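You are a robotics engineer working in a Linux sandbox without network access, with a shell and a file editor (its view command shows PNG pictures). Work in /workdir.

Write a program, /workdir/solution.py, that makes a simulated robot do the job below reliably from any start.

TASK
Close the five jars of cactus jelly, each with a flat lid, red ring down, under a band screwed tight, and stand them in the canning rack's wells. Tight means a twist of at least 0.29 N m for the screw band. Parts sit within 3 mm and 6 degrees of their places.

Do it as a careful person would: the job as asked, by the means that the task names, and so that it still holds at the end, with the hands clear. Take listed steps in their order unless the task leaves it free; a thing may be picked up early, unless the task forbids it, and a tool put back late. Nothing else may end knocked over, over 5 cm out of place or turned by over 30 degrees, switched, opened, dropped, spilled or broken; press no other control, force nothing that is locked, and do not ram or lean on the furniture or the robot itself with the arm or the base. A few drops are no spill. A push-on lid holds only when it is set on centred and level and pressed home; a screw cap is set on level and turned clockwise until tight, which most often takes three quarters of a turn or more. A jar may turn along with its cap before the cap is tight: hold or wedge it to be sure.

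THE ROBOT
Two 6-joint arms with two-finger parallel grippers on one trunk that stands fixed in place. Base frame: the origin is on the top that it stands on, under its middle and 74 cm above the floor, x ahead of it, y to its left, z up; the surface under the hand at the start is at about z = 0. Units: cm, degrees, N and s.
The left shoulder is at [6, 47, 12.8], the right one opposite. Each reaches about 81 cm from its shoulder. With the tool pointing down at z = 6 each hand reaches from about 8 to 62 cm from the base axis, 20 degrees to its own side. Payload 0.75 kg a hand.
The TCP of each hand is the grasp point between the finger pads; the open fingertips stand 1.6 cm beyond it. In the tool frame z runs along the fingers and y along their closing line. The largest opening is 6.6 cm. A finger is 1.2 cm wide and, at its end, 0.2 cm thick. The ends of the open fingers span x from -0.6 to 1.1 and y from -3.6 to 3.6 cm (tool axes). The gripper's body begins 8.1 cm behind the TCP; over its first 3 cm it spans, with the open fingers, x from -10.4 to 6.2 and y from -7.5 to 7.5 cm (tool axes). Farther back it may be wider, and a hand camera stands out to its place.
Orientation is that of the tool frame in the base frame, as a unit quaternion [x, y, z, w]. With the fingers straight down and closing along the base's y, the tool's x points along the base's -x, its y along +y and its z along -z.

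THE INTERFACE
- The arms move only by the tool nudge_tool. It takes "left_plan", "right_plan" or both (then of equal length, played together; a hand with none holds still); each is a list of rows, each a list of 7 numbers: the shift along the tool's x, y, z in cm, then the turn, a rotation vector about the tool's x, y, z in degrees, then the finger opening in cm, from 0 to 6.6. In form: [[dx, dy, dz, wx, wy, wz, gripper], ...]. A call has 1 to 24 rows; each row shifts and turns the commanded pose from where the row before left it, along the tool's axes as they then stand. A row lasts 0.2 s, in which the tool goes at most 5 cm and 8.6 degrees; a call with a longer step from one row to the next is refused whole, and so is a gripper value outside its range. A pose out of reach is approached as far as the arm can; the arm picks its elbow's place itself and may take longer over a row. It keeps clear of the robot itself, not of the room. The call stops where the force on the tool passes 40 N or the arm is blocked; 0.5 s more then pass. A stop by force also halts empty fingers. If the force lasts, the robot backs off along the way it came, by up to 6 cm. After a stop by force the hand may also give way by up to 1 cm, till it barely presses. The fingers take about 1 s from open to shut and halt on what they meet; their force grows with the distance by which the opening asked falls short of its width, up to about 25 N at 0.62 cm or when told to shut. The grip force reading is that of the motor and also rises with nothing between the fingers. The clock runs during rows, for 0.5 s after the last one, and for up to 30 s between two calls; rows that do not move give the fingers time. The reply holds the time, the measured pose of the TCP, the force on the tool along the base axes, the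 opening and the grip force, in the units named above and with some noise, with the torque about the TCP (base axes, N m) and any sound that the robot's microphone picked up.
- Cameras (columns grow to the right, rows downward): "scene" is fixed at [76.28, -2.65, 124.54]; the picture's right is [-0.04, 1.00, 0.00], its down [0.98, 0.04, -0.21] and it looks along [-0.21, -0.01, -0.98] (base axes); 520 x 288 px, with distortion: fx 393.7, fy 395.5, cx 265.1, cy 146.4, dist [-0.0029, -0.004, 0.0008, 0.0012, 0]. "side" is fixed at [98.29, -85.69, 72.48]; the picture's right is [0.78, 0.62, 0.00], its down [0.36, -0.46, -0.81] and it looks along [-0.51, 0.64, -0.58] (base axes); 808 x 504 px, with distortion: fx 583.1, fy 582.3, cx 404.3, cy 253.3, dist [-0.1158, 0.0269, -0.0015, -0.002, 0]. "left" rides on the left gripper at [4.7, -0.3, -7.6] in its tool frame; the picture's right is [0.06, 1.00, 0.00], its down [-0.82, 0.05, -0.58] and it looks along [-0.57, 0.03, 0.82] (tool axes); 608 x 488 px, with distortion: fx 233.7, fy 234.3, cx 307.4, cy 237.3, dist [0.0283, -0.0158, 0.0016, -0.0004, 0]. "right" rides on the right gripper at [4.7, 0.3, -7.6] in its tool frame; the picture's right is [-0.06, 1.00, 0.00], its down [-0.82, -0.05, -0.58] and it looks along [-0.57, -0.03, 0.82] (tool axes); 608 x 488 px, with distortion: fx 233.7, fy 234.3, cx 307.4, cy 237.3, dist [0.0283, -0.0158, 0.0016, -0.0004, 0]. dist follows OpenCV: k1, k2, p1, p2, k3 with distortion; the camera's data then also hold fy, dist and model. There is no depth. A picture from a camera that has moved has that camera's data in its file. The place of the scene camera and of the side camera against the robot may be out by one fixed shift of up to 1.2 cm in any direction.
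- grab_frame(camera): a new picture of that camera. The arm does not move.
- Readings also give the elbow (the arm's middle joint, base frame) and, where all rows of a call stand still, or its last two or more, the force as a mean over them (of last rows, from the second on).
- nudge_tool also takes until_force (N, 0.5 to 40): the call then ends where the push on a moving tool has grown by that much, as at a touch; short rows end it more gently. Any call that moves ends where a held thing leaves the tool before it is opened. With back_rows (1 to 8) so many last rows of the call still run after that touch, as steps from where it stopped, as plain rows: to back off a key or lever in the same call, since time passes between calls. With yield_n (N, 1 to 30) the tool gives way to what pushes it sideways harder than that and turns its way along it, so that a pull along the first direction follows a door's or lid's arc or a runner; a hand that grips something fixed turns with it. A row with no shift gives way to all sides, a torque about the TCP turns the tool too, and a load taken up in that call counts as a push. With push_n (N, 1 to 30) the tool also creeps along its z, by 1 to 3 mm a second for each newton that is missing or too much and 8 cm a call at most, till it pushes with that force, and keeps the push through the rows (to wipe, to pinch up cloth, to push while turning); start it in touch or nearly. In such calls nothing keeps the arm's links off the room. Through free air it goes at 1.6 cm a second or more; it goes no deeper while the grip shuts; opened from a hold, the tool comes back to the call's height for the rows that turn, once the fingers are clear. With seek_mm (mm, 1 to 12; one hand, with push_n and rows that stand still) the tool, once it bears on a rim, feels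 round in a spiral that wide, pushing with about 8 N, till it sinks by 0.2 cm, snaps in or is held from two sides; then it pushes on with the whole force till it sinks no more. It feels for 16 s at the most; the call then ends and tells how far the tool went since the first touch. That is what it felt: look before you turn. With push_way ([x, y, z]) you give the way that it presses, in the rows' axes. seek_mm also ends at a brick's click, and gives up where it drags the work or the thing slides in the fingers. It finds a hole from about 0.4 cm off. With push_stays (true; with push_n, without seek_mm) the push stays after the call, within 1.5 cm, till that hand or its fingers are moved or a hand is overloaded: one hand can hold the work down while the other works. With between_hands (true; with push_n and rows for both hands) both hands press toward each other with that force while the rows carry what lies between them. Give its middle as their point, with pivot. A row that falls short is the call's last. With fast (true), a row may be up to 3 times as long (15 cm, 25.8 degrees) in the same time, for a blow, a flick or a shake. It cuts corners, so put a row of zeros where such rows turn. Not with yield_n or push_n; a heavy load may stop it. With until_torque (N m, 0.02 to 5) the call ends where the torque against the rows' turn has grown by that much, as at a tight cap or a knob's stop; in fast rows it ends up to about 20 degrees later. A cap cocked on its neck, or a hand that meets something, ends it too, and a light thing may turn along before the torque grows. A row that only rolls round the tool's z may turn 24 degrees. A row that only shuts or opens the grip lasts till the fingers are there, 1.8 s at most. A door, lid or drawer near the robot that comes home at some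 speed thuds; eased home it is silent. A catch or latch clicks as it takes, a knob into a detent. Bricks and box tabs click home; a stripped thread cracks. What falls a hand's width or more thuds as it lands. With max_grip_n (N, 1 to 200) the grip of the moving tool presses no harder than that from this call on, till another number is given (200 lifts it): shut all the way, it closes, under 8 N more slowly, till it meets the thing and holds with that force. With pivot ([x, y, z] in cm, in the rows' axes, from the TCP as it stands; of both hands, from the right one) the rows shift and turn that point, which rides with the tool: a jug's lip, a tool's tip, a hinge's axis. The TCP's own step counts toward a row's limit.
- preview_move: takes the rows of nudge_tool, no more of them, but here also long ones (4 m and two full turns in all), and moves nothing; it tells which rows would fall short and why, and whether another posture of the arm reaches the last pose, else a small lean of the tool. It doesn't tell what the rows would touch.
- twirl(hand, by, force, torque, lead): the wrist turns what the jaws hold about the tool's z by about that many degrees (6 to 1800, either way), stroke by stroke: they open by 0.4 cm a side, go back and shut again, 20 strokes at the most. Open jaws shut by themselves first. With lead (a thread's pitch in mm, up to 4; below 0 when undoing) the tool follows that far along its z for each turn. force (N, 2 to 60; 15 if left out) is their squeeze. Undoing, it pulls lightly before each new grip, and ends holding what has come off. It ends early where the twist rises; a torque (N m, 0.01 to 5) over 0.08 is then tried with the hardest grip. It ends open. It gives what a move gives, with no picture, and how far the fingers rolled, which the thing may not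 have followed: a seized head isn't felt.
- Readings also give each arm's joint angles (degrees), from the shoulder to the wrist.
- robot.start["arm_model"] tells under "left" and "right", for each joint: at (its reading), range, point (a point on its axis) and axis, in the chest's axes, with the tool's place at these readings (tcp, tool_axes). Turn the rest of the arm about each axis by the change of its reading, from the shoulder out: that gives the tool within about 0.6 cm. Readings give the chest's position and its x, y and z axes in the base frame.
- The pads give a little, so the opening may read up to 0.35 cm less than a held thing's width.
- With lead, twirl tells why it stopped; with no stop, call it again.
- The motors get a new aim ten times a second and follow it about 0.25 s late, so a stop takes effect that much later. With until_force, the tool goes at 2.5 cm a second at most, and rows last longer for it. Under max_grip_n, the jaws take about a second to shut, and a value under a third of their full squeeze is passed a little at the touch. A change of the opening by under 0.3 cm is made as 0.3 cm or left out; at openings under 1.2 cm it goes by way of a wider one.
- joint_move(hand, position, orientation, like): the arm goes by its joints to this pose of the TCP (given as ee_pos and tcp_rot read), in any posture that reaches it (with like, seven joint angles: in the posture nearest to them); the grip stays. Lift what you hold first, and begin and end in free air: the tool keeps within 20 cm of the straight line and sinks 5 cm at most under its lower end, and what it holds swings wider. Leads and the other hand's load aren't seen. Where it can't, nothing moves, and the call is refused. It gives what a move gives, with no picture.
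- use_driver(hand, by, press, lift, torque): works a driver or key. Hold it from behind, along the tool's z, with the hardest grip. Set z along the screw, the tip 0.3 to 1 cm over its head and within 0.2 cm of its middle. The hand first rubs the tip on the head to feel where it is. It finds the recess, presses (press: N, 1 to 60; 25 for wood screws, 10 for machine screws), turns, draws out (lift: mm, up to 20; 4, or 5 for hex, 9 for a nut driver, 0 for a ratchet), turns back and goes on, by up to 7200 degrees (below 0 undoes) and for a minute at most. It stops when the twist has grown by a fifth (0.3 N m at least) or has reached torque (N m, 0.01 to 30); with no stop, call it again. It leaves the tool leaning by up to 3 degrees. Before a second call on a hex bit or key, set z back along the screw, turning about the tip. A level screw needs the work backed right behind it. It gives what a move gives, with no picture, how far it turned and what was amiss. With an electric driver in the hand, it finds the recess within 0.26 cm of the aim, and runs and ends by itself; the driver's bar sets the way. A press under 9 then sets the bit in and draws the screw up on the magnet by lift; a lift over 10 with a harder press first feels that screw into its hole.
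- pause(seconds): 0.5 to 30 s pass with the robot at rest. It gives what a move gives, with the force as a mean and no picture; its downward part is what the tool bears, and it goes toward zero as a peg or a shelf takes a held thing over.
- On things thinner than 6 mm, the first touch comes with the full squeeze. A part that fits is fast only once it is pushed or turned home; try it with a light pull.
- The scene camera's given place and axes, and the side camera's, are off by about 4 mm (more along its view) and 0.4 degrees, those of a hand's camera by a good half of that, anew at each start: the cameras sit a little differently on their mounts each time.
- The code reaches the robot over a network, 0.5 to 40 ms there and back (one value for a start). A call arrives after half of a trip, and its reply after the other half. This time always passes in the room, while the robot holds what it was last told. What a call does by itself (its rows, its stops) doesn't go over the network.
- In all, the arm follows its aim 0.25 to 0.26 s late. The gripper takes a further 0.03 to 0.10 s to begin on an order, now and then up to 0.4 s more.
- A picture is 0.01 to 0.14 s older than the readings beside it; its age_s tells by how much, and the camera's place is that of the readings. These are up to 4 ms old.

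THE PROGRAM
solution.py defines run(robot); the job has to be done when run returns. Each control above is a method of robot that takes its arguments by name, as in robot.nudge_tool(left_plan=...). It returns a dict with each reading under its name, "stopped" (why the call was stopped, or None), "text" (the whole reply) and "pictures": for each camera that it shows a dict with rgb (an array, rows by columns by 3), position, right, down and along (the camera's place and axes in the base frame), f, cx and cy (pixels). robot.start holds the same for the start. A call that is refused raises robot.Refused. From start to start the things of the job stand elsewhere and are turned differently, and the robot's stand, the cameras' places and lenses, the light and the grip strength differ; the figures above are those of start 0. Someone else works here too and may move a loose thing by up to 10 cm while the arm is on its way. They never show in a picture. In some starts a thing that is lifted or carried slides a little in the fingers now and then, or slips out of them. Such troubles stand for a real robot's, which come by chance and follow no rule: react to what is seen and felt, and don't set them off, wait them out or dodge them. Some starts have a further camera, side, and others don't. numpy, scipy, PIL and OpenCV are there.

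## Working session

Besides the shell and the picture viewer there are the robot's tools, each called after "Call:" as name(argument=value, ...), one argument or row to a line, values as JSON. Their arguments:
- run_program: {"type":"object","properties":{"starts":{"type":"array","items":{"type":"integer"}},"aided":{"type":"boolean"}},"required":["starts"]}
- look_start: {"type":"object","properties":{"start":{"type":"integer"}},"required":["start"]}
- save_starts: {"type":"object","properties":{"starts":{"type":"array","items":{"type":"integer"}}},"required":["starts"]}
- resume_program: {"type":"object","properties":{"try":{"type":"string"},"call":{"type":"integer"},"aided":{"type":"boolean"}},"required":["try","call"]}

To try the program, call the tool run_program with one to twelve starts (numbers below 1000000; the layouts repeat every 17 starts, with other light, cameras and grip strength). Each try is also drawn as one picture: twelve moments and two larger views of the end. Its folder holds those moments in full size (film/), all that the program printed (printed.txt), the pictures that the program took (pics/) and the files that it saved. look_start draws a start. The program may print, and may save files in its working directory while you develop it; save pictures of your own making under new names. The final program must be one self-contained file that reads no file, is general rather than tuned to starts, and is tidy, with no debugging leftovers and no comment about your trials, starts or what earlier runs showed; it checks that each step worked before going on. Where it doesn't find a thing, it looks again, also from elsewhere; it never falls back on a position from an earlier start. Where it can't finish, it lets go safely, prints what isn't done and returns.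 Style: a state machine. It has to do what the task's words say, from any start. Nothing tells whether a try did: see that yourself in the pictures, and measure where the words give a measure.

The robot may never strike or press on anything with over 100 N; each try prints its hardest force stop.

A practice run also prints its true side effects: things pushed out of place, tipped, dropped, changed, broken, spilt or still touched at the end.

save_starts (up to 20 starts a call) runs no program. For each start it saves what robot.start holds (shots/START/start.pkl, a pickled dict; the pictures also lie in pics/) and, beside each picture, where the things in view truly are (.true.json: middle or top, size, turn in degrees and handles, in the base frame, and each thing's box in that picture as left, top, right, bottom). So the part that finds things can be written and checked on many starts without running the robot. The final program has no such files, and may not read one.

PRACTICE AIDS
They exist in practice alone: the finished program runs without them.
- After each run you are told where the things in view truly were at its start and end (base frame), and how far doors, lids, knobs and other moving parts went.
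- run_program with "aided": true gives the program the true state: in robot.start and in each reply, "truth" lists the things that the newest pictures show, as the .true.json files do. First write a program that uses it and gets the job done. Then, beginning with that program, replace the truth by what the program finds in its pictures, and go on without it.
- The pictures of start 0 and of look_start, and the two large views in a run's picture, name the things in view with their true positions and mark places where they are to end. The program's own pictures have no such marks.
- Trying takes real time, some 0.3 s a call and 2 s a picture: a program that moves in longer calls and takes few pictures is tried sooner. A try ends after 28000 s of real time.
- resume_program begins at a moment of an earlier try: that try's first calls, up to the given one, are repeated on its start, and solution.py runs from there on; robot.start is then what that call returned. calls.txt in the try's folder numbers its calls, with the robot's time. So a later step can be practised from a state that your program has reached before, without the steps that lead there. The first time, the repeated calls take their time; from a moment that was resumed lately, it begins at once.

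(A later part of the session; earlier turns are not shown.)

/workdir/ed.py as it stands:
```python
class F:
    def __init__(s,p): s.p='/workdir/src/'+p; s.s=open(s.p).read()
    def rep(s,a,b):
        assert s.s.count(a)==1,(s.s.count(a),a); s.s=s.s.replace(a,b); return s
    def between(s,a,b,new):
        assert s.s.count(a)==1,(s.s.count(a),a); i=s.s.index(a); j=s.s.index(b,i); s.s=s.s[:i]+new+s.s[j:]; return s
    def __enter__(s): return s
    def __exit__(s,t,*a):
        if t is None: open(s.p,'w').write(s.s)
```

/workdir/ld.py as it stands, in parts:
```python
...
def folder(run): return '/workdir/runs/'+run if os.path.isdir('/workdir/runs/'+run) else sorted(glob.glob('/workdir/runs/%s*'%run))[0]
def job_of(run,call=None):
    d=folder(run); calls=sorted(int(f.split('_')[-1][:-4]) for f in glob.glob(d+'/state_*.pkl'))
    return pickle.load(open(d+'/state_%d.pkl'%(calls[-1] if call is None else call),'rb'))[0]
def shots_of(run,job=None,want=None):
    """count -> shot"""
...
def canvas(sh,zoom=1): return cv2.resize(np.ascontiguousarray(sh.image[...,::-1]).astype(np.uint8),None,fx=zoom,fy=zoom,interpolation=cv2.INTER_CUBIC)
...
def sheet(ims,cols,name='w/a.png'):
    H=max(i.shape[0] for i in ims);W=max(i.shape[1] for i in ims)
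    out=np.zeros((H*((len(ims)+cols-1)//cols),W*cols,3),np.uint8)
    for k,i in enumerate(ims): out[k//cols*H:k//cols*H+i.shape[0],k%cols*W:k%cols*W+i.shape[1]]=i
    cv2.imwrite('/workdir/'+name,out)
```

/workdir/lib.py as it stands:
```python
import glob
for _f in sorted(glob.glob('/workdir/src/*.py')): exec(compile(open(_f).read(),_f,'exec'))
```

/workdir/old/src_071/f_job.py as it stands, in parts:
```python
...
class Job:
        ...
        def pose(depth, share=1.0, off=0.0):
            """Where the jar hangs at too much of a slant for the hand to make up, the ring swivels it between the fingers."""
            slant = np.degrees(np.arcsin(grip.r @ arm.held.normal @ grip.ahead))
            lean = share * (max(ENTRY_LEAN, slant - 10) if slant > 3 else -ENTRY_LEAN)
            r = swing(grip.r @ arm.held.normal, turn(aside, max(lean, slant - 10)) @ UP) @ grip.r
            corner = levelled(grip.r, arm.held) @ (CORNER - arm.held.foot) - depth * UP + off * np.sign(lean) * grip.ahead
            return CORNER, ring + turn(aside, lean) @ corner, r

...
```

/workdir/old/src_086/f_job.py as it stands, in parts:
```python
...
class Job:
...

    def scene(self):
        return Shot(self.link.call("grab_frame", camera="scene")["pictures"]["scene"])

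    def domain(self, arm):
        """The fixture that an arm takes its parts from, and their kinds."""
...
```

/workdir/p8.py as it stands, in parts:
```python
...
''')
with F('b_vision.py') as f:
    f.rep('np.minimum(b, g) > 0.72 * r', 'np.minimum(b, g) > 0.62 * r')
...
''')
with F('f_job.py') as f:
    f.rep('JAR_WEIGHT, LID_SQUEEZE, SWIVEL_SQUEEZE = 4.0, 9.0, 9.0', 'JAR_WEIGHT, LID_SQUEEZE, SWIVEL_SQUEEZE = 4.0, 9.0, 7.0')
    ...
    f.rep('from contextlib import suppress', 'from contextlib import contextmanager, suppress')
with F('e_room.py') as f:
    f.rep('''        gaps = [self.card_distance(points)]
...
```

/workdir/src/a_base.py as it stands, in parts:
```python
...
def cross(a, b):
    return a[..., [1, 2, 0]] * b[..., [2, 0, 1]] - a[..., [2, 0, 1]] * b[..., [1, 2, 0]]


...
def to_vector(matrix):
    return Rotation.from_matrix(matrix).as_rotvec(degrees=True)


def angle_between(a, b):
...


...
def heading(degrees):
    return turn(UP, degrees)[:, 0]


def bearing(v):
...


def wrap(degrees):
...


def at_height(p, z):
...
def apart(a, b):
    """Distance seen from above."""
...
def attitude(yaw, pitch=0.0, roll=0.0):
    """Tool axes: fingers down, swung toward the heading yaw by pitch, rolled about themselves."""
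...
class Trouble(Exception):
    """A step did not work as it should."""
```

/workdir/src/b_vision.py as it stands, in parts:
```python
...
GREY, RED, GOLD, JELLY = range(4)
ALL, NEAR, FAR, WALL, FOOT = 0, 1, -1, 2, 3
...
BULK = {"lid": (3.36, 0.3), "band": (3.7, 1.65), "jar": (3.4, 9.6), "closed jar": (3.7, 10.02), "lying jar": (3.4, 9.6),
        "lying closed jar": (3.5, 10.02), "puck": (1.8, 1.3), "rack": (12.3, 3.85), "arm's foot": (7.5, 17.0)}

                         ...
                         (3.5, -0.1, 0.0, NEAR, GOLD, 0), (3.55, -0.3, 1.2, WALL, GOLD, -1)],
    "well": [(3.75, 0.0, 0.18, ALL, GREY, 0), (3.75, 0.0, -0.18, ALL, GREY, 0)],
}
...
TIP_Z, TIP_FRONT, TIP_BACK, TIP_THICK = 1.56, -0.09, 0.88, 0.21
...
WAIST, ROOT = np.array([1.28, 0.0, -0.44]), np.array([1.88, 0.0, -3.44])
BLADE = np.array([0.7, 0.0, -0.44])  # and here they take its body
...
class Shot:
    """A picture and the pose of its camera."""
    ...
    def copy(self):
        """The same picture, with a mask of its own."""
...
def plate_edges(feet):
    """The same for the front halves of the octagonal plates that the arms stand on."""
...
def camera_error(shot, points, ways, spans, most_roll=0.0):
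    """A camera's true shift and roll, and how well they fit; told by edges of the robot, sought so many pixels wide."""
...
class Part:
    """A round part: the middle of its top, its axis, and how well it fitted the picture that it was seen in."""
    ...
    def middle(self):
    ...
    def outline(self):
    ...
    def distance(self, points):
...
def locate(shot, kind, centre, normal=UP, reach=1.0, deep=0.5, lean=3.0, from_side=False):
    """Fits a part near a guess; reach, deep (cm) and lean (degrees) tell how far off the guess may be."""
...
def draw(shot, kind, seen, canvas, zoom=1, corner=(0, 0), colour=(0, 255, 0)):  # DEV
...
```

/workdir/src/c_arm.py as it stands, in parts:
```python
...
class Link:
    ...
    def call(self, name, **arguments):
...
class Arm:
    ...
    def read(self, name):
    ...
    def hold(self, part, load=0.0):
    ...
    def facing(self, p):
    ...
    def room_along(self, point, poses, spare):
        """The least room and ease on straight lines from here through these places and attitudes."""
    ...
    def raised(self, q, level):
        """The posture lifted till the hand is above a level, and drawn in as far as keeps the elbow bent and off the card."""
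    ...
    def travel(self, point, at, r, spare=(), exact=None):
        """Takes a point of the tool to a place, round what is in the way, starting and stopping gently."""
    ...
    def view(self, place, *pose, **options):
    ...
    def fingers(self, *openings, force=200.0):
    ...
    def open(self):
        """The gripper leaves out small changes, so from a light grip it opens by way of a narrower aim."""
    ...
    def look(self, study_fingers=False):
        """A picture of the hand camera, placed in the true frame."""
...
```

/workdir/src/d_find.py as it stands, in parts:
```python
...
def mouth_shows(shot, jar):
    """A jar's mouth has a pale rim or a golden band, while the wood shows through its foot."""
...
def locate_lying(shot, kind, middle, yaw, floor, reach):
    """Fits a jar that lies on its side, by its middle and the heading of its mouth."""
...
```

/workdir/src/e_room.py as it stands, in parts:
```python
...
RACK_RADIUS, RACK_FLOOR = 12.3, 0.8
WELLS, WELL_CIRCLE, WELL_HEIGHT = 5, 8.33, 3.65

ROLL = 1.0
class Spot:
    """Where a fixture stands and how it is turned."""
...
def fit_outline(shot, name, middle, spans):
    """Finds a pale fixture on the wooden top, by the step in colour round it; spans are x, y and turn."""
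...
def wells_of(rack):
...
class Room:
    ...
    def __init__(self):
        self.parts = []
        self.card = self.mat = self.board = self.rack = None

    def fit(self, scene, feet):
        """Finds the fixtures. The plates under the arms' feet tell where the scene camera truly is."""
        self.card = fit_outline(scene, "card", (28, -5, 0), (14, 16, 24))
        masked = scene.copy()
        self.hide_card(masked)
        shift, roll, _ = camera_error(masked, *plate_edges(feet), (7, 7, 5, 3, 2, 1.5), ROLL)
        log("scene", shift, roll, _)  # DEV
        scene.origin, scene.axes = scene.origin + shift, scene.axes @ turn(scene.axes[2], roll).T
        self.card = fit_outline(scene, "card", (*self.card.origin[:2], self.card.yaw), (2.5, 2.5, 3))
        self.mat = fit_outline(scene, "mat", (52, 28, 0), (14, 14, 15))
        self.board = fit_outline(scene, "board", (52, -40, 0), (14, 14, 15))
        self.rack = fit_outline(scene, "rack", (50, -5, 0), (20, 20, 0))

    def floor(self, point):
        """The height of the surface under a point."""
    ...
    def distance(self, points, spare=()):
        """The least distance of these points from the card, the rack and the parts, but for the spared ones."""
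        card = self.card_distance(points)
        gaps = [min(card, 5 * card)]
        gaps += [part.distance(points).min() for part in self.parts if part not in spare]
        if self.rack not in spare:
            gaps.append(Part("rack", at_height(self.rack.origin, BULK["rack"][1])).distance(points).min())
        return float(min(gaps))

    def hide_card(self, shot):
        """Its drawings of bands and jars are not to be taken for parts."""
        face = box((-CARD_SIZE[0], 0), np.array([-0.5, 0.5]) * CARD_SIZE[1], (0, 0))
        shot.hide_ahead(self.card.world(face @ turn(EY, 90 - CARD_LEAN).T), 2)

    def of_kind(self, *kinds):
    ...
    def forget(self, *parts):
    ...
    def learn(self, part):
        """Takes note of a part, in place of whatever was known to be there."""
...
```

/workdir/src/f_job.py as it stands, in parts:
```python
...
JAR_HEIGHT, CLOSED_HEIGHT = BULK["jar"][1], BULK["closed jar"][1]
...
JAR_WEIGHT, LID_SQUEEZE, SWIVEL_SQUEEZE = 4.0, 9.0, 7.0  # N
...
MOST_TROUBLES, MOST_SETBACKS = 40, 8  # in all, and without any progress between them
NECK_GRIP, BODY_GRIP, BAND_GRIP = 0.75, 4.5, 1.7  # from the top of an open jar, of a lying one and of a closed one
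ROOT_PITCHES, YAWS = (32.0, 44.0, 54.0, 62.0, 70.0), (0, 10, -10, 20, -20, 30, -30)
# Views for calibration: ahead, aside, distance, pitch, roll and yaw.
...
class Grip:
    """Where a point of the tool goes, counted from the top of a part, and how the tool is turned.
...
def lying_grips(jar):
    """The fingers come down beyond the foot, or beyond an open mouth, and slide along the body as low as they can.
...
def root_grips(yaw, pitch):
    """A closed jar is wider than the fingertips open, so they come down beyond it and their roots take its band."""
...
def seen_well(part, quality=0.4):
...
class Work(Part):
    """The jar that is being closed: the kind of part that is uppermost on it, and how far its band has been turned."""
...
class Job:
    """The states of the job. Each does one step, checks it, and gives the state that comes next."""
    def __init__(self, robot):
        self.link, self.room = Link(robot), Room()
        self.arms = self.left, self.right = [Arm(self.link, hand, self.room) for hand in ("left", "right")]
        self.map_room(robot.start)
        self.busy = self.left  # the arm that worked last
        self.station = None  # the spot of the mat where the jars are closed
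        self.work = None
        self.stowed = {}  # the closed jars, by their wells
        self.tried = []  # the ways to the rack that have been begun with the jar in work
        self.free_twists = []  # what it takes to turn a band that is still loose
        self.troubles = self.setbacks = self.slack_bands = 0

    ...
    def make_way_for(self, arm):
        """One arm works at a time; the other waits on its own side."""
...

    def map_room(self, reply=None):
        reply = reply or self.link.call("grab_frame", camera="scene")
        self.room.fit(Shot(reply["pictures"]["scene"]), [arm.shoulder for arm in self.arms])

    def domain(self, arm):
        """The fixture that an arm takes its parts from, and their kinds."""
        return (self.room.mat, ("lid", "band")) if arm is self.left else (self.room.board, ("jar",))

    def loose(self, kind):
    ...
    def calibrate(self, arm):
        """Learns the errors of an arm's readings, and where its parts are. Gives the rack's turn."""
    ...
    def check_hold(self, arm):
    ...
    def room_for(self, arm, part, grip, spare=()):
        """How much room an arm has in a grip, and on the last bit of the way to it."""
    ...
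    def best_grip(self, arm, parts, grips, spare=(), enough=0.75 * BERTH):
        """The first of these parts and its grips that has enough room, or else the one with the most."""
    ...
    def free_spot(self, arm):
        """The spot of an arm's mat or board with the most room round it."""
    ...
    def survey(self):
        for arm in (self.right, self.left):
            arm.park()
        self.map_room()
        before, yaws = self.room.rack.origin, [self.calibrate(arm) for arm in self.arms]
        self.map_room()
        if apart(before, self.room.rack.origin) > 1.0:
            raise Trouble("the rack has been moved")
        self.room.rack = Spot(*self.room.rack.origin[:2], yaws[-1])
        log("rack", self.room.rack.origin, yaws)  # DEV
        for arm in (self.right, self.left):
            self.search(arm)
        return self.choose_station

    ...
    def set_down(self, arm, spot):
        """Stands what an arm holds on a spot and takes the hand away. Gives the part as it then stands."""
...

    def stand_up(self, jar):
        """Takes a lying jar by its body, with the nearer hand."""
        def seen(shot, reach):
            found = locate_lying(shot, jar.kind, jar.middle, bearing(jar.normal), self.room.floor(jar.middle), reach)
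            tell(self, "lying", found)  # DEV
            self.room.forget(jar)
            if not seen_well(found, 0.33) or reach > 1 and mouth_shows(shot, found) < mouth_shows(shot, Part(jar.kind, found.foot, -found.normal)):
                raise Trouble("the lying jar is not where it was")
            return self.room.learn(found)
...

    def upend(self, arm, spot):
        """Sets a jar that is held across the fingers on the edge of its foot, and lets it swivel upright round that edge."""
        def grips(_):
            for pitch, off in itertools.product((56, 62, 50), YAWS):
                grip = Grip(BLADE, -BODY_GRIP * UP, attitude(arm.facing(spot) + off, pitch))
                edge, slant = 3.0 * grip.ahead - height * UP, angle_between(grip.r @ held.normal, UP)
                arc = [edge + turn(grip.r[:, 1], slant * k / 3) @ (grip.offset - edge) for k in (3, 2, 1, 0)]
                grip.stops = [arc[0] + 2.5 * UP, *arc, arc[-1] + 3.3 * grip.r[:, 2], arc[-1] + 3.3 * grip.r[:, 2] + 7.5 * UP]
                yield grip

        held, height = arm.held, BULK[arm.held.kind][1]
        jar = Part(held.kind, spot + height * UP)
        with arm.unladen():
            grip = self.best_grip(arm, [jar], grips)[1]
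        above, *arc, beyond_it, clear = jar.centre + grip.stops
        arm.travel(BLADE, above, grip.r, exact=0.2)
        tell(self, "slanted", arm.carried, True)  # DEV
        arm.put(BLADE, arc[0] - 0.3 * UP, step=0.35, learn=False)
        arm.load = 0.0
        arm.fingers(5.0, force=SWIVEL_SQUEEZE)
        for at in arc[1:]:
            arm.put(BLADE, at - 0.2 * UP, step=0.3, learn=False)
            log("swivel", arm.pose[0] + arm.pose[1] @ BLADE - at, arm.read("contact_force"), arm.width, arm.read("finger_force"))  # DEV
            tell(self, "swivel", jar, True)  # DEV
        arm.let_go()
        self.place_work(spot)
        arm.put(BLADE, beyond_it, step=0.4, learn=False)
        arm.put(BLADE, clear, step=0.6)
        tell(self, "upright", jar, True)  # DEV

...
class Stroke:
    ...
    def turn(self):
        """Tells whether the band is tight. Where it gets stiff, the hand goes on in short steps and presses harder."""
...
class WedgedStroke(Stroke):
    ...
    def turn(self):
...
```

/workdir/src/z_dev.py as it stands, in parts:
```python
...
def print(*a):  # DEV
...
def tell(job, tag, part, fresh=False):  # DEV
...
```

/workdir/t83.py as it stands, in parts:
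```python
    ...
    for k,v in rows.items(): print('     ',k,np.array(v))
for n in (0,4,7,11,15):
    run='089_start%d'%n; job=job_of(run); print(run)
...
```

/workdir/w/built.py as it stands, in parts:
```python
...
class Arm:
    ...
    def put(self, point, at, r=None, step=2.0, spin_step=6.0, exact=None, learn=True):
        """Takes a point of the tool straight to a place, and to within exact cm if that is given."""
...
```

```bash
cd /workdir && python - <<'E'
from ed import F
with F('e_room.py') as f:
    f.rep('ROLL = 1.0\n','')
    f.rep('''        self.card = self.mat = self.board = self.rack = None
''','''        self.card = self.mat = self.board = self.rack = self.scene_pose = None
''')
    f.between('''        self.card = fit_outline(scene, "card", (28, -5, 0), (14, 16, 24))''','''        self.card = fit_outline(scene, "card", (*self.card''','''        self.card = fit_outline(scene, "card", (28, -5, 0), (14, 16, 24))
        masked = scene.copy()
        self.hide_card(masked)
        errors = [camera_error(masked, *plate_edges(feet), (7, 7, 5, 3, 2, 1.5), most_roll) for most_roll in (0.0, 1.0)]
        shift, roll, _ = max(errors, key=lambda error: error[2])
        log("scene", shift, roll, _)  # DEV
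        scene.origin, scene.axes = self.scene_pose = scene.origin + shift, scene.axes @ turn(scene.axes[2], roll).T
''')
    f.rep('''        self.rack = fit_outline(scene, "rack", (50, -5, 0), (20, 20, 0))
''','''        self.rack = self.rack_in(scene)

    def rack_in(self, scene):
        scene.origin, scene.axes = self.scene_pose
        return fit_outline(scene, "rack", (50, -5, 0), (20, 20, 0))
''')
with F('f_job.py') as f:
    f.rep('self.map_room(robot.start)','self.room.fit(Shot(robot.start["pictures"]["scene"]), [arm.shoulder for arm in self.arms])')
    f.between('    def map_room(','    def domain(','''    def scene(self):
        return Shot(self.link.call("grab_frame", camera="scene")["pictures"]["scene"])

''')
    f.between('        self.map_room()\n        before, yaws','        log("rack", self.room.rack.origin','''        self.room.fit(self.scene(), [arm.shoulder for arm in self.arms])
        yaws = [self.calibrate(arm) for arm in self.arms]
        if apart(self.room.rack_in(self.scene()).origin, self.room.rack.origin) > 1.0:
            raise Trouble("the rack has been moved")
        self.room.rack = Spot(*self.room.rack.origin[:2], yaws[-1])
''')
E
grep -n "map_room" src/*.py; sed -n '/def stand_up/,/def take_jar/p' old/src_pre088/f_job.py; sed -n '/^def lying_grips/,/^def root_grips/p' old/src_pre088/f_job.py; grep -n "def raisings" -A22 old/src_pre088/f_job.py
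```

```text
    def stand_up(self):
        """A lying jar is taken lightly by its neck and swivels as that is raised. Then it is gripped and stood on the board."""
        def seen(shot, reach):
            found = locate_lying(shot, jar.middle, bearing(jar.normal), self.room.floor(jar.middle), reach)
            tell(self, "lying", found)  # DEV
            self.room.forget(jar)
            if not seen_well(found, 0.33) or rim_paleness(shot, found) < 0.62:
                raise Trouble("the lying jar is not where it was")
            return self.room.learn(found)

        arm, jar = self.make_way_for(self.right), self.loose("lying jar")[0]
        arm.open()
        jar = seen(arm.view(jar.middle - 3 * heading(arm.facing(jar.middle)), 22, 3, yaw=self.change), 2.0)
        grip = self.best_grip(arm, [jar], lying_grips)[1]
        arm.travel(WAIST, jar.centre - 3.5 * jar.normal - 7.5 * grip.r[:, 2], grip.r, exact=0.15)
        jar = seen(arm.look(), 1.0)
        grip, spot = self.best_grip(arm, [jar], lying_grips)[1], self.free_spot(arm)
        above, *slide, neck = jar.centre + grip.stops + self.change / 60 * grip.r[:, 1]
        arm.put(WAIST, above, grip.r, step=1.0)
        others = [other.outline()[:, 2].max() for other in self.room.of_kind("jar", "lying jar") if other is not jar]
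        ways = raisings(jar, grip, at_height(spot, max([2.5, *others]) + JAR_HEIGHT + 0.5), arm.facing(spot))
        way = max(ways, key=lambda way: min(arm.room_along(WAIST, way, [jar]), 0.6))
        log("way", arm.room_along(WAIST, way, [jar]), [(at, round(bearing(r[:, 2]))) for at, r in way], to_vector(grip.r @ attitude(bearing(jar.normal)).T))  # DEV
        for at, exact in zip([*slide, neck], (0.06, 0.08, None, None)):
            arm.put(WAIST, at, step=0.35, exact=exact)
            log("at", arm.pose[0] + arm.pose[1] @ WAIST - at, arm.read("contact_force"), arm.q)  # DEV
        if arm.fingers(5.0, force=SWIVEL_SQUEEZE) < 5.8:
            raise Trouble("the fingers have missed the jar's neck")
        log("w", arm.width, arm.read("finger_force"))  # DEV
        self.room.forget(jar)
        for at, r in way[:3]:
            arm.put(WAIST, at, r, step=0.4, spin_step=2.5, learn=False)
            log("w", arm.width, arm.read("finger_force"), arm.pose[0] + arm.pose[1] @ WAIST - at)  # DEV
        arm.fingers(4.5)
        arm.load = JAR_WEIGHT
        arm.put(WAIST, *way[3], step=0.4, spin_step=2.5, learn=False)
        arm.hold(Part("jar", way[3][0] + LYING_GRIP * UP), JAR_WEIGHT)
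        self.check_hold(arm)
        for at, r in way[4:]:
            arm.put(WAIST, at, r, step=1.2, spin_step=5.0)
        self.room.learn(self.set_down(arm, spot))
        return self.next_step

    def take_jar(self):
def lying_grips(jar):
    """The fingers come down before the mouth, as low as they can, and slide onto the neck."""
    for bank, pitch in itertools.product((0, 3, -3, 7, -7, 13, -13, 19, -19), (8, 0, 16)):
        r = turn(jar.normal, bank) @ attitude(bearing(jar.normal), pitch)
        low = min(3.3 * abs(r[2, 1]) - 0.7, 0.0)
        yield Grip(WAIST, -LYING_GRIP * jar.normal, r, ((2.1, 4.2), (2.1, 1.9), (2.1, low), (0.0, low), (0.0, 0.0)))


def raisings(jar, grip, goal, last_yaw):
    """Ways to stand a lying jar up, as places of its neck and attitudes: round its foot, off the table, and round to a goal."""
    yaw, across, swivel = bearing(jar.normal), grip.r[:, 1], angle_between(grip.r[:, 2], -jar.normal) - RAISED_PITCH
    edge, nearest = jar.foot + 0.6 * jar.normal + 3.39 * cross(across, jar.normal), wrap(last_yaw - yaw)
    arc = [edge + turn(across, -swivel * k / 3) @ (jar.centre + grip.offset - edge) for k in (1, 2, 3)]
    for by, share in itertools.product((nearest, nearest - np.copysign(360, nearest)), (0, 0.2, 0.4)):
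        places = [at_height(arc[-1], jar.centre[2] + 7.6), *np.linspace(at_height(arc[-1], goal[2]), goal, 4)]
        turns = [attitude(yaw + by * part, RAISED_PITCH) for part in np.linspace(share, 1, 5)]
        yield [(at, grip.r) for at in arc] + list(zip(places, turns))


def root_grips(yaw, pitch):
62:def raisings(jar, grip, goal, last_yaw):
63-    """Ways to stand a lying jar up, as places of its neck and attitudes: round its foot, off the table, and round to a goal."""
64-    yaw, across, swivel = bearing(jar.normal), grip.r[:, 1], angle_between(grip.r[:, 2], -jar.normal) - RAISED_PITCH
65-    edge, nearest = jar.foot + 0.6 * jar.normal + 3.39 * cross(across, jar.normal), wrap(last_yaw - yaw)
66-    arc = [edge + turn(across, -swivel * k / 3) @ (jar.centre + grip.offset - edge) for k in (1, 2, 3)]
67-    for by, share in itertools.product((nearest, nearest - np.copysign(360, nearest)), (0, 0.2, 0.4)):
68-        places = [at_height(arc[-1], jar.centre[2] + 7.6), *np.linspace(at_height(arc[-1], goal[2]), goal, 4)]
69-        turns = [attitude(yaw + by * part, RAISED_PITCH) for part in np.linspace(share, 1, 5)]
70-        yield [(at, grip.r) for at in arc] + list(zip(places, turns))
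71-
72-
73-def root_grips(yaw, pitch):
74-    """A closed jar is wider than the fingertips open, so they come down beyond it and their roots take its band."""
75-    return [Grip(ROOT, -BAND_GRIP * UP, attitude(yaw + off, pitch), ((0.0, 0.0), (0.0, 4.6))) for off in YAWS]
76-
77-
78-def crowding(gap):
79-    """The cost of having no more room than this."""
80-    return np.exp(-1.5 * np.maximum(gap, -5.0))
81-
82-
83-def levelled(r, held):
84-    """The tool's axes, turned so that what it holds is level."""
```

```bash
cd /workdir && for r in 090_start4 090_start15 090_start7; do echo $r; sed -n '/== stand_up/,$p' runs/$r/log.txt | grep -v "   lying jar" | cut -c1-150 | head -32; done; cat t55.py
```

```text
090_start4
54 == stand_up t 111 real 120
56 lying lying jar [ 64.77 -67.27   3.4 ] lean 90.0 q 0.69 1.00 | true [64.4, -62.7, 3.4] d [-0.19  0.19 -0.  ] tilt 90
56 grip [ -3.98 -14.99   0.52] -7.080719492973406 1.903007258110926
59 lying lying jar [ 64.84 -67.3    3.4 ] lean 90.0 q 0.57 1.00 | true [64.4, -62.7, 3.4] d [-0.05  0.17  0.  ] tilt 90
59 moved [0.04 0.14 0.  ] -0.9731292696033336
65 at [-0.03 -0.06 -0.25] [10.1 -0.7  0.6] [ -6.15  44.57  55.4  -10.82  70.93  80.62]
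66     sees [-0.06  0.    0.  ] 0.2 q 0.49 1.00
72 at [-0.07 -0.22 -0.29] [-4.5  0.1 -0.2] [ -6.13  46.91  57.78 -11.11  66.62  81.77]
73     sees [ 0.   -0.03  0.  ] 0.4 q 0.51 1.00
76 at [-0.15 -0.18 -0.46] [15.5 -2.7  0.9] [ -9.58  49.56  53.07 -10.58  68.15  77.49]
77     sees [-0.3   0.09  0.  ] 4.1 q 0.29 0.81
78 at [-0.03  0.02  0.17] [-13.8   3.4  -0.3] [-13.24  52.22  46.73  -9.44  70.14  72.92]
79     sees [-0.03  0.06  0.  ] 3.1 q 0.16 0.88
80 at [ 0.04  0.01 -0.11] [ 7.5 -1.1 -6.1] [-13.24  52.18  45.71  -9.59  71.55  73.32]
81     sees [ 0.31 -0.06  0.  ] 2.1 q 0.22 0.90
82 w 6.53 31.4
83 gripped lying jar [ 64.84 -67.3    3.4 ] lean 90.0 q 0.57 1.00 | true [64.4, -63.1, 3.4] d [-0.05  0.57  0.  ] tilt 90
84 == bring_jar t 145 real 156
88 slanted jar [ 69.37 -43.17  12.01] lean 49.3 q 0.00 0.00 | true [66.9, -44.9, 9.1] d [-0.71 -0.03 -0.22] tilt 50
91 swivel [-0.06  0.04 -0.26] [ 8.9 -1.  -5.8] 6.53 6.3
92 swivel jar [ 62.37 -47.26  10.6 ] lean 0.0 q 0.00 0.00 | true [65.4, -45.8, 6.6] d [-3.03 -1.46 -0.8 ] tilt 27
93 swivel [-0.1   0.   -0.31] [ 4.8 -0.9 -4.7] 6.5 5.6
94 swivel jar [ 62.37 -47.26  10.6 ] lean 0.0 q 0.00 0.00 | true [63.6, -46.8, 6.1] d [-1.23 -0.46 -0.3 ] tilt 6
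95 swivel [0.2  0.33 0.33] [11.  -1.3 -2.8] 6.5 5.6
96 swivel jar [ 62.37 -47.26  10.6 ] lean 0.0 q 0.00 0.00 | true [62.5, -47.2, 6.0] d [-0.13 -0.06 -0.2 ] tilt 4
100 upright jar [ 62.37 -47.26  10.6 ] lean 0.0 q 0.00 0.00 | true [62.8, -47.6, 5.8] d [-0.43  0.34  0.  ] tilt 0
100 == next_step t 175 real 198
090_start15
090_start7
58 == stand_up t 118 real 123
60 lying lying jar [ 23.3  -38.62   3.4 ] lean 90.0 q 0.51 1.00 | true [28.3, -37.9, 3.4] d [-0.2  -0.67 -0.  ] tilt 90
60   ! little room right 0.43
60 grip [-18.72 -23.78   3.98] -7.335174197689255 0.4341764186167203
64 lying lying jar [ 23.38 -38.2    3.4 ] lean 90.0 q 0.46 1.00 | true [28.3, -37.9, 3.4] d [-0.12 -0.18  0.  ] tilt 90
64 moved [-0.09 -0.48  0.  ] 0.7812207686510249
70 at [0.04 0.08 0.08] [ 1.9  1.9 -0.7] [  23.22   16.68  107.28   -4.07   83.5  -155.88]
71     sees [0.08 0.03 0.  ] 0.3 q 0.44 1.00
74 at [ 0.02 -0.   -0.01] [-2.8 -1.7  0.8] [  21.94   18.75  110.     -4.45   77.83 -156.4 ]
75     sees [ 0.04 -0.01 -0.  ] -0.8 q 0.47 1.00
78 at [-0.03  0.05 -0.01] [ 0.9 -1.5 -1.1] [  23.97   13.82  117.98   -3.42   74.95 -154.3 ]
79     sees [-0.32  0.14  0.  ] 2.3 q 0.38 0.88
80 at [ 0.07  0.1  -0.03] [ 4.4  1.7 -3.8] [  26.72    8.94  125.65   -2.29   72.52 -152.  ]
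81     sees [-2.2  -0.67  0.  ] 6.5 q 0.23 0.61
82 at [-0.09 -0.1   0.05] [-5.3 -3.  -1.4] [  26.93    9.39  124.62   -2.06   73.71 -152.09]
83     sees [ 0.38 -0.13  0.  ] 4.8 q 0.21 0.84
84 w 6.57 31.5
85 gripped lying jar [ 23.38 -38.2    3.4 ] lean 90.0 q 0.46 1.00 | true [22.9, -38.3, 3.5] d [ 5.28  0.22 -0.1 ] tilt 92
86 == bring_jar t 155 real 167
86   ! little room right 0.51
93 slanted jar [ 73.43 -55.39  10.34] lean 64.5 q 0.00 0.00 | true [74.5, -54.9, 10.5] d [-4.72  1.84 -2.23] tilt 71
95   ! stop 95 ['right_ee_pos: [70.2, -53.07, 5.98]', 'right_contact_force: [4.2, 0.4, 0.7]', 'right_gripper_width: 5.18', 'right_elbow: [29.79, -46.3
95 Trouble: stopped in row 1 (right hand): the held thing left the tool
from ld import *
import sys
ims=[]
for spec in sys.argv[3:]:
    run,calls=spec.split(':'); S=shots_of(run)
    if '-' in calls: a,b=map(int,calls.split('-')); cs=[c for c in S if a<=c<=b]
    else: cs=[int(c) for c in calls.split(',')]
    for c in cs:
        sh=S[c]; im=canvas(sh)
        if sh.held: draw(sh,sh.held.kind,sh.held.moved(*sh.tool),im)
        im[sh.clear==0]=(im[sh.clear==0]*0.7).astype(np.uint8)
        z=float(sys.argv[2]); im=cv2.resize(im,None,fx=z,fy=z,interpolation=cv2.INTER_AREA)
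        cv2.putText(im,run[-8:]+':%d'%c,(3,14),0,0.5,(0,255,0),1); ims.append(im)
sheet(ims,int(sys.argv[1]))
```

```bash
cd /workdir && OMP_NUM_THREADS=1 python t55.py 3 0.7 090_start4:77,79,81 090_start7:79,81,83
```

```text
(no output)
```

View /workdir/w/a.png

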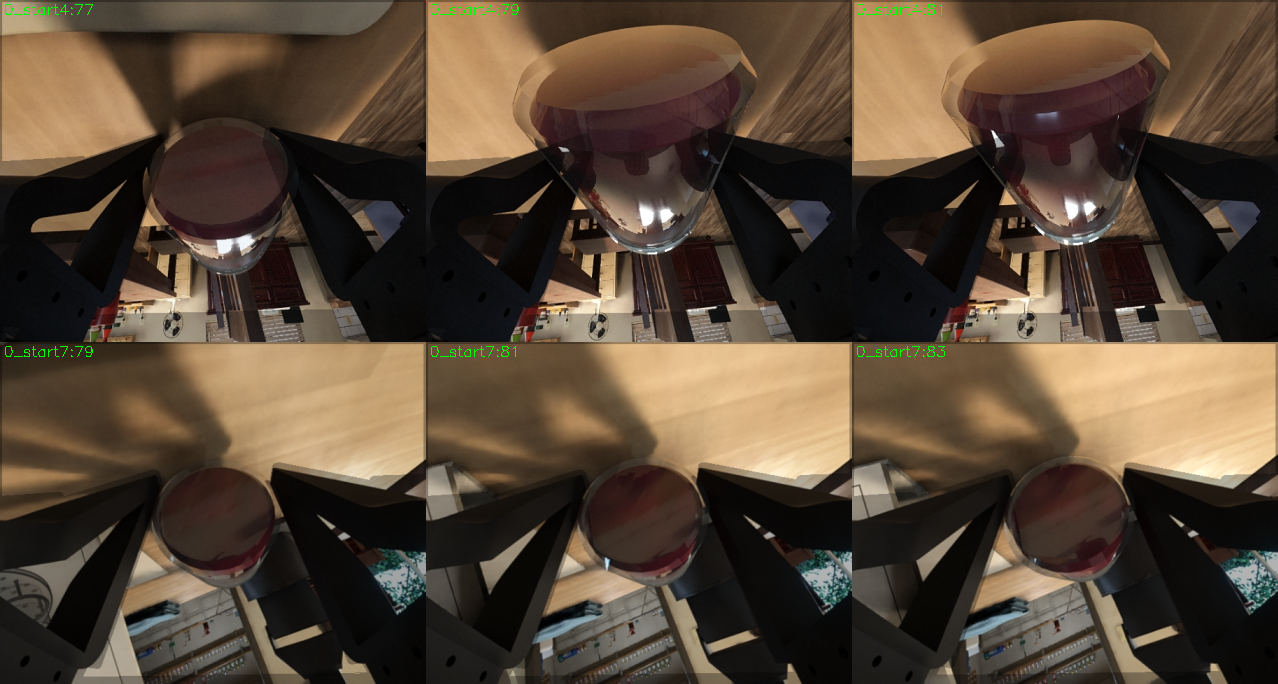

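```bash
cd /workdir && cat > t88.py <<'E'
from ld import *
import lib
lib.log=lambda *a:None
BULK['foot']=(3.4,0.75)
ims=[]
for run,cs,centre,mid in (('090_start4',(77,79,81),[64.84,-67.3,3.4],None),('090_start7',(79,81,83),[23.38,-38.2,3.4],None)):
    job=job_of(run); S=shots_of(run,job)
    first=job_of(run,[int(l.split()[0]) for l in open(folder(run)+'/log.txt') if '== stand_up' in l][0])
    n=first.loose('lying jar')[0].normal; jar=Part('lying jar',centre,n)
    for c in cs:
        sh=S[c]; im=canvas(sh); line=''
        for name,E in (('a',[(3.1,0,0,ALL,GREY,0)]),('b',[(3.1,0,0,ALL,GREY,0),(3.05,-0.75,0,ALL,JELLY,0)]),('c',[(3.0,0,0,ALL,GREY,0),(3.05,-0.75,0,ALL,GREY,0)])):
            EDGES['foot']=E
            fits=[locate(sh,'foot',jar.foot+d*n,-n,0.5,0.4,5.0) for d in np.arange(0,6,0.7)]
            best=max(fits,key=lambda f:f.quality)
            line+=' %s d %.2f q %.2f |'%(name,(best.centre-jar.foot)@n,best.quality)
            if name=='b': draw(sh,'foot',best,im); allq=np.array([f.quality for f in fits])
        print(run,c,line,allq)
        ims.append(cv2.resize(im,None,fx=.7,fy=.7))
sheet(ims,3)
E
OMP_NUM_THREADS=1 python -u t88.py
```

```text
090_start4 77  a d 1.26 q 0.85 | b d 1.26 q 0.49 | c d 1.09 q 0.49 | [0.44 0.39 0.49 0.22 0.22 0.23 0.22 0.2  0.2 ]
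090_start4 79  a d 0.65 q 0.95 | b d 0.56 q 0.29 | c d -0.13 q 0.55 | [0.26 0.29 0.23 0.2  0.21 0.22 0.19 0.17 0.19]
090_start4 81  a d 0.61 q 0.95 | b d 0.61 q 0.49 | c d -0.17 q 0.57 | [0.29 0.49 0.23 0.17 0.15 0.19 0.17 0.15 0.17]
090_start7 79  a d 2.98 q 0.92 | b d 2.98 q 0.51 | c d 2.12 q 0.59 | [0.17 0.17 0.34 0.47 0.48 0.51 0.19 0.19 0.17]
090_start7 81  a d 6.35 q 0.66 | b d 5.86 q 0.41 | c d 5.57 q 0.46 | [0.   0.   0.   0.   0.1  0.11 0.16 0.41 0.41]
090_start7 83  a d 5.93 q 0.47 | b d 6.01 q 0.43 | c d 5.70 q 0.41 | [0.   0.   0.   0.   0.   0.11 0.12 0.35 0.43]
```

View /workdir/w/a.png

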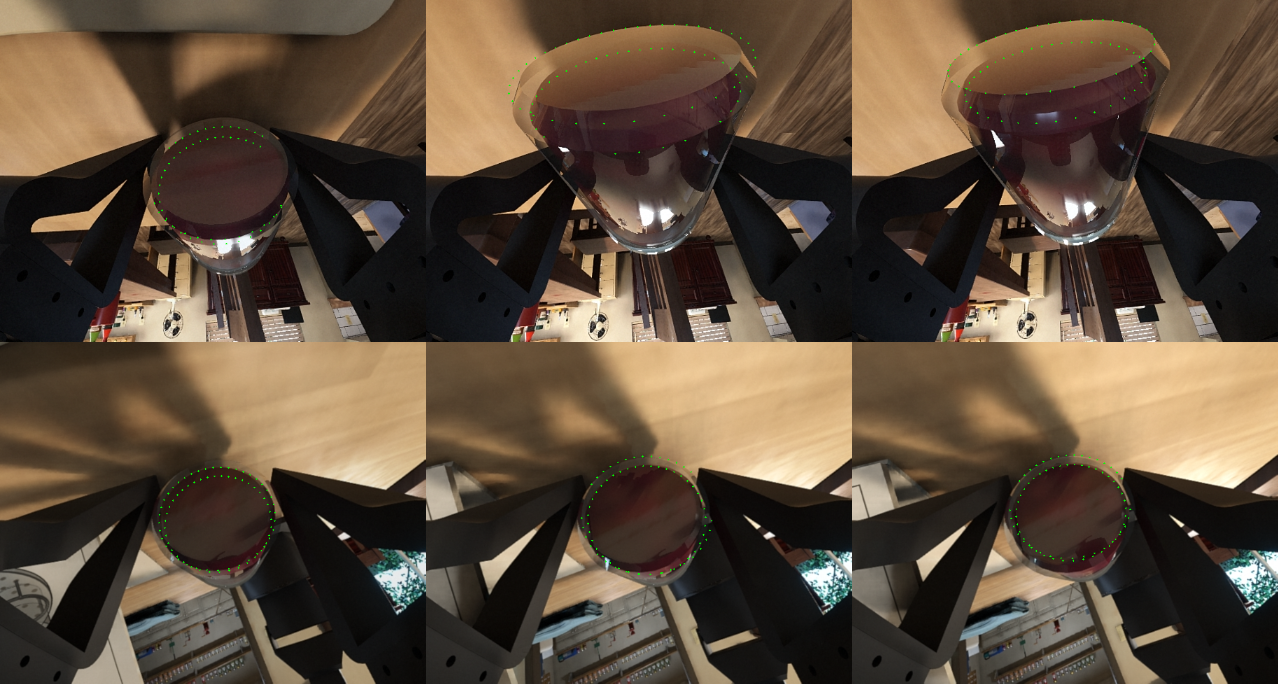

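```bash
cd /workdir && grep -n "LYING_GRIP\|RAISED_PITCH" old/src_pre088/f_job.py | head -3; grep -n '"rack"' src/*.py; python - <<'E'
from ed import F
with F('b_vision.py') as f:
    f.rep('''"puck": (1.8, 1.3), "rack": (12.3, 3.85), "arm's foot": (7.5, 17.0)}''','''"puck": (1.8, 1.3), "plate": (12.3, 0.8), "well": (3.95, 3.85), "arm's foot": (7.5, 17.0)}''')
    f.rep('''    "well": [(3.75''','''    "jar's foot": [(2.95, 0.0, 0.0, ALL, GREY, 0)],
    "well": [(3.75''')
with F('e_room.py') as f:
    f.between('        gaps = [min(card, 5 * card)]','    def hide_card','''        solids = [part for part in self.parts if part not in spare]
        if self.rack not in spare and points[:, 2].min() < WELL_HEIGHT + 3:
            solids += [Part("plate", self.rack.origin + RACK_FLOOR * UP), *(Part("well", well + 0.2 * UP) for well in wells_of(self.rack))]
        return float(min([card, 5 * card, *(solid.distance(points).min() for solid in solids)]))

''')
with F('f_job.py') as f:
    f.rep('''NECK_GRIP, BODY_GRIP, BAND_GRIP = 0.75, 4.5, 1.7  # from the top of an open jar, of a lying one and of a closed one
''','''# How far from its top a jar is gripped: standing open, standing closed, lying by the neck, lying by the body.
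NECK_GRIP, BAND_GRIP, MOUTH_GRIP, BODY_GRIP = 0.75, 1.7, LG, 4.5
RAISED_PITCH = RP  # of a hand that has raised a lying jar
''')
    f.between('def lying_grips(','def root_grips(','''def mouth_grips(jar):
    """The fingers come down before the mouth of a lying jar, as low as they can, and slide onto the neck."""
    for bank, pitch in itertools.product((0, 3, -3, 7, -7, 13, -13, 19, -19), (8, 0, 16)):
        r = turn(jar.normal, bank) @ attitude(bearing(jar.normal), pitch)
        low = min(3.3 * abs(r[2, 1]) - 0.7, 0.0)
        yield Grip(WAIST, -MOUTH_GRIP * jar.normal, r, ((2.1, 4.2), (2.1, 1.9), (2.1, low), (0.0, low), (0.0, 0.0)))


def raisings(jar, grip, goal, last_yaw):
    """Ways to stand a lying jar up, as places of its neck and attitudes: round its foot, off the table, and round to a goal."""
    yaw, across, swivel = bearing(jar.normal), grip.r[:, 1], angle_between(grip.r[:, 2], -jar.normal) - RAISED_PITCH
    edge, nearest = jar.foot + 0.6 * jar.normal + 3.39 * cross(across, jar.normal), wrap(last_yaw - yaw)
    arc = [edge + turn(across, -swivel * k / 3) @ (jar.centre + grip.offset - edge) for k in (1, 2, 3)]
    for by, share in itertools.product((nearest, nearest - np.copysign(360, nearest)), (0, 0.2, 0.4)):
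        places = [at_height(arc[-1], jar.centre[2] + 7.6), *np.linspace(at_height(arc[-1], goal[2]), goal, 4)]
        turns = [attitude(yaw + by * part, RAISED_PITCH) for part in np.linspace(share, 1, 5)]
        yield [(at, grip.r) for at in arc] + list(zip(places, turns))


def body_grips(jar):
    """The fingers come down behind the foot of a lying jar and slide along its body as low as they can.

    Their leading edges lean over the jar, and so roll it into the middle."""
    for bank, pitch in itertools.product((0, 4, -4, 8, -8, 13, -13), (-10, -3, 5)):
        r, up = (turn(jar.normal, bank) @ v for v in (attitude(bearing(jar.normal), pitch), UP))
        tips = (box((TIP_FRONT, TIP_BACK), (-3.4, 3.4), (TIP_Z, TIP_Z), 7) - BLADE) @ r.T
        low, end = (0.25 - BULK["jar"][0] - tips[:, 2].min()) / up[2], BODY_GRIP - BULK[jar.kind][1] - 2.0 - (tips @ jar.normal).max()
        stops = ((end, 6.6), (end, 2.6), (end, low), (0.45 * end, low), (0.0, low), (0.0, low / 3))
        yield Grip(BLADE, -BODY_GRIP * jar.normal, r, stops, up)


''')
    f.between('    def stand_up(self, jar):','    def upend(','''    def examine_lying(self, shot, jar, reach):
        found = locate_lying(shot, jar.kind, jar.middle, bearing(jar.normal), self.room.floor(jar.middle), reach)
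        tell(self, "lying", found)  # DEV
        self.room.forget(jar)
        if not seen_well(found, 0.33) or reach > 1 and mouth_shows(shot, found) < mouth_shows(shot, Part(jar.kind, found.foot, -found.normal)):
            raise Trouble("the lying jar is not where it was")
        return self.room.learn(found)

    def stand_up(self, jar):
        """The nearer hand takes a lying jar by its neck if that is bare and has room round it, or else by its body."""
        arm = min(self.arms, key=lambda arm: apart(arm.shoulder, jar.middle))
        if arm.held:
            return self.put_aside
        self.make_way_for(arm).open()
        jar = self.examine_lying(arm.view(jar.middle - 3 * heading(arm.facing(jar.middle)), 22, 3, yaw=self.change), jar, 2.0)
        by_neck = jar.kind == "lying jar" and any(self.room_for(arm, jar, grip) > 0 for grip in mouth_grips(jar))
        return partial(self.raise_by_neck if by_neck else self.take_by_body, arm, jar)

    def raise_by_neck(self, arm, jar):
        """The jar is held lightly and swivels as its neck is raised. Then it is gripped and stood on the board or the mat."""
        grip = self.best_grip(arm, [jar], mouth_grips)[1]
        arm.travel(WAIST, jar.centre - 3.5 * jar.normal - 7.5 * grip.r[:, 2], grip.r, exact=0.15)
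        jar = self.examine_lying(arm.look(), jar, 1.0)
        grip, spot = self.best_grip(arm, [jar], mouth_grips)[1], self.free_spot(arm) if arm is self.right else self.station
        above, *slide, neck = jar.centre + grip.stops + self.change / 60 * grip.r[:, 1]
        arm.put(WAIST, above, grip.r, step=1.0)
        others = [other.outline()[:, 2].max() for other in self.room.of_kind("jar", "closed jar", "lying jar") if other is not jar]
        ways = raisings(jar, grip, at_height(spot, max([2.5, *others]) + JAR_HEIGHT + 0.5), arm.facing(spot))
        way = max(ways, key=lambda way: min(arm.room_along(WAIST, way, [jar]), 0.6))
        log("way", arm.room_along(WAIST, way, [jar]), [(at, round(bearing(r[:, 2]))) for at, r in way], to_vector(grip.r @ attitude(bearing(jar.normal)).T))  # DEV
        for at, exact in zip([*slide, neck], (0.06, 0.08, None, None)):
            arm.put(WAIST, at, step=0.35, exact=exact)
            log("at", arm.pose[0] + arm.pose[1] @ WAIST - at, arm.read("contact_force"), arm.q)  # DEV
        if arm.fingers(5.0, force=SWIVEL_SQUEEZE) < 5.8:
            raise Trouble("the fingers have missed the jar's neck")
        self.room.forget(jar)
        for at, r in way[:3]:
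            arm.put(WAIST, at, r, step=0.4, spin_step=2.5, learn=False)
            log("w", arm.width, arm.read("finger_force"), arm.pose[0] + arm.pose[1] @ WAIST - at)  # DEV
        arm.fingers(4.5)
        arm.load = JAR_WEIGHT
        arm.put(WAIST, *way[3], step=0.4, spin_step=2.5, learn=False)
        self.work = Work(way[3][0])
        arm.hold(Part("jar", way[3][0] + MOUTH_GRIP * UP), JAR_WEIGHT)
        self.check_hold(arm)
        for at, r in way[4:]:
            arm.put(WAIST, at, r, step=1.2, spin_step=5.0)
        self.set_down(arm, spot)
        return self.next_step

    def take_by_body(self, arm, jar):
        grip = self.best_grip(arm, [jar], body_grips)[1]
        log("grip", to_vector(attitude(bearing(jar.normal)).T @ grip.r), (grip.stops[0] - grip.offset) @ jar.normal, self.room_for(arm, jar, grip))  # DEV
        arm.travel(BLADE, jar.centre + grip.stops[0], grip.r, exact=0.12)
        jar = self.examine_lying(arm.look(), jar, 1.0)
        *behind, halfway, along, middle = jar.centre + grip.stops[1:] + self.change / 100 * grip.r[:, 1]
        for at, step in zip(behind, (0.7, 0.35)):
            arm.put(BLADE, at, step=step, exact=0.06)
        for at, exact in ((halfway, 0.12), (along, None)):
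            arm.put(BLADE, at, step=0.35, exact=exact)
            foot = locate(arm.look(), "jar's foot", jar.foot, -jar.normal, 0.9, 0.6, 5.0)
            log("foot", (foot.centre - jar.foot) @ turn(UP, bearing(jar.normal)), foot.quality, foot.shown)  # DEV
            tell(self, "    ", jar)  # DEV
            if not seen_well(foot, 0.5):
                raise Trouble("the fingers have pushed the lying jar along")
        arm.put(BLADE, middle, step=0.35)
        if arm.fingers(5.0) < 5.9:
            raise Trouble("the fingers have missed the lying jar")
        tell(self, "gripped", jar, True)  # DEV
        self.room.forget(jar)
        self.work = self.work or Work(jar.middle)
        arm.hold(Part("closed jar" if self.work.strokes else "jar", jar.centre, jar.normal), JAR_WEIGHT)
        arm.shift(3 * UP, step=0.6)
        return partial(self.bring_jar, arm)

''')
E
```

```text
12:NECK_GRIP, LYING_GRIP, BAND_GRIP = 0.75, 1.7, 1.7  # from the top of an open jar, of a lying one and of a closed one
13:RAISED_PITCH = 42.0
59:        yield Grip(WAIST, -LYING_GRIP * jar.normal, r, ((2.1, 4.2), (2.1, 1.9), (2.1, low), (0.0, low), (0.0, 0.0)))
src/b_vision.py:9:        "lying closed jar": (3.5, 10.02), "puck": (1.8, 1.3), "rack": (12.3, 3.85), "arm's foot": (7.5, 17.0)}
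src/e_room.py:38:    if name == "rack":
src/e_room.py:74:    x, y = fit_outline(shot, "rack", (*guess.origin[:2], 0.0), (span, span, 0.0)).origin[:2]
src/e_room.py:127:        return fit_outline(scene, "rack", (50, -5, 0), (20, 20, 0))
src/e_room.py:145:            gaps.append(Part("rack", at_height(self.rack.origin, BULK["rack"][1])).distance(points).min())
src/f_job.py:388:        log("rack", self.room.rack.origin, yaws)  # DEV
src/z_dev.py:57:        log("   ~ corner", p + r @ HEEL, "F", F, "w", arm.width, arm.read("finger_force"), "rows", len(rows), t and (t["centre"], t["tilt"]), [u["centre"] for u in job.link.truth if "rack" in u["name"]])  # DEV
```

```bash
cd /workdir && grep -n "LG\b\|RP\b\|def stand_up\|def raise_by_neck\|def take_by_body\|def body_grips\|def mouth_grips\|lying_grips" src/f_job.py; grep -n '"plate"\|jar.s foot' src/*.py | cut -c1-160
```

```text
13:NECK_GRIP, BAND_GRIP, MOUTH_GRIP, BODY_GRIP = 0.75, 1.7, LG, 4.5
14:RAISED_PITCH = RP  # of a hand that has raised a lying jar
55:def mouth_grips(jar):
74:def body_grips(jar):
507:    def stand_up(self, jar):
517:    def raise_by_neck(self, arm, jar):
549:    def take_by_body(self, arm, jar):
src/b_vision.py:9:        "lying closed jar": (3.5, 10.02), "puck": (1.8, 1.3), "plate": (12.3, 0.8), "well": (3.95, 3.85), "arm's foot": (7.5, 17.0)}
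src/b_vision.py:25:    "jar's foot": [(2.95, 0.0, 0.0, ALL, GREY, 0)],
src/e_room.py:144:            solids += [Part("plate", self.rack.origin + RACK_FLOOR * UP), *(Part("well", well + 0.2 * UP) for well in wells_of(self.rack))]
src/f_job.py:559:            foot = locate(arm.look(), "jar's foot", jar.foot, -jar.normal, 0.9, 0.6, 5.0)
```

```bash
cd /workdir && python - <<'E'
from ed import F
with F('f_job.py') as f:
    f.rep('0.75, 1.7, LG, 4.5','0.75, 1.7, 1.7, 4.5')
    f.rep('RAISED_PITCH = RP ','RAISED_PITCH = 42.0 ')
    f.rep('''                raise Trouble("the fingers have pushed the lying jar along")''','''                arm.put(BLADE, behind[-1], step=0.5)
                raise Trouble("the fingers have pushed the lying jar along")''')
E
sed -i 's/lying_grips/body_grips/; s/^for n in (0,4,7,11,15):/for n in ():/' t83.py; OMP_NUM_THREADS=1 python -u t83.py; python build.py w/built.py
cat > e12.py <<'E'
import lib
orig=lib.Job.next_step
def next_step(self):
    if self.loose("lying jar"):
        self.had=True
        return lib.partial(self.stand_up,self.loose("lying jar")[0])
    if getattr(self,'had',False):
        return None
    return orig(self)
lib.Job.next_step=next_step
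E
```

```text
086_start5
[('puck', 0.75)] 23.43298971185304
   left [48.5  12.42  4.5 ] 6
      ('F', -10) [0.82 0.37 1.48 -inf 1.47 -inf 1.44]
      ('F', -3) [1.55 1.39 1.53 0.65 1.5  -inf 1.47]
      ('F', 5) [1.51 1.61 1.56 1.72 1.6  1.2  1.55]
086_start15
[('lid', 3.84), ('puck', 5.49), ('puck', 5.43)] 14.914357421840336
   left [48.75 10.1   4.5 ] -6
      ('F', -10) [ -inf  -inf -0.62  -inf -0.58  -inf -0.61]
      ('F', -3) [-0.55 -0.61 -0.61  -inf -0.52  -inf -0.62]
      ('F', 5) [-0.55 -0.61 -0.6  -0.55 -0.51 -0.61 -0.6 ]
2211 lines; longest 175
```

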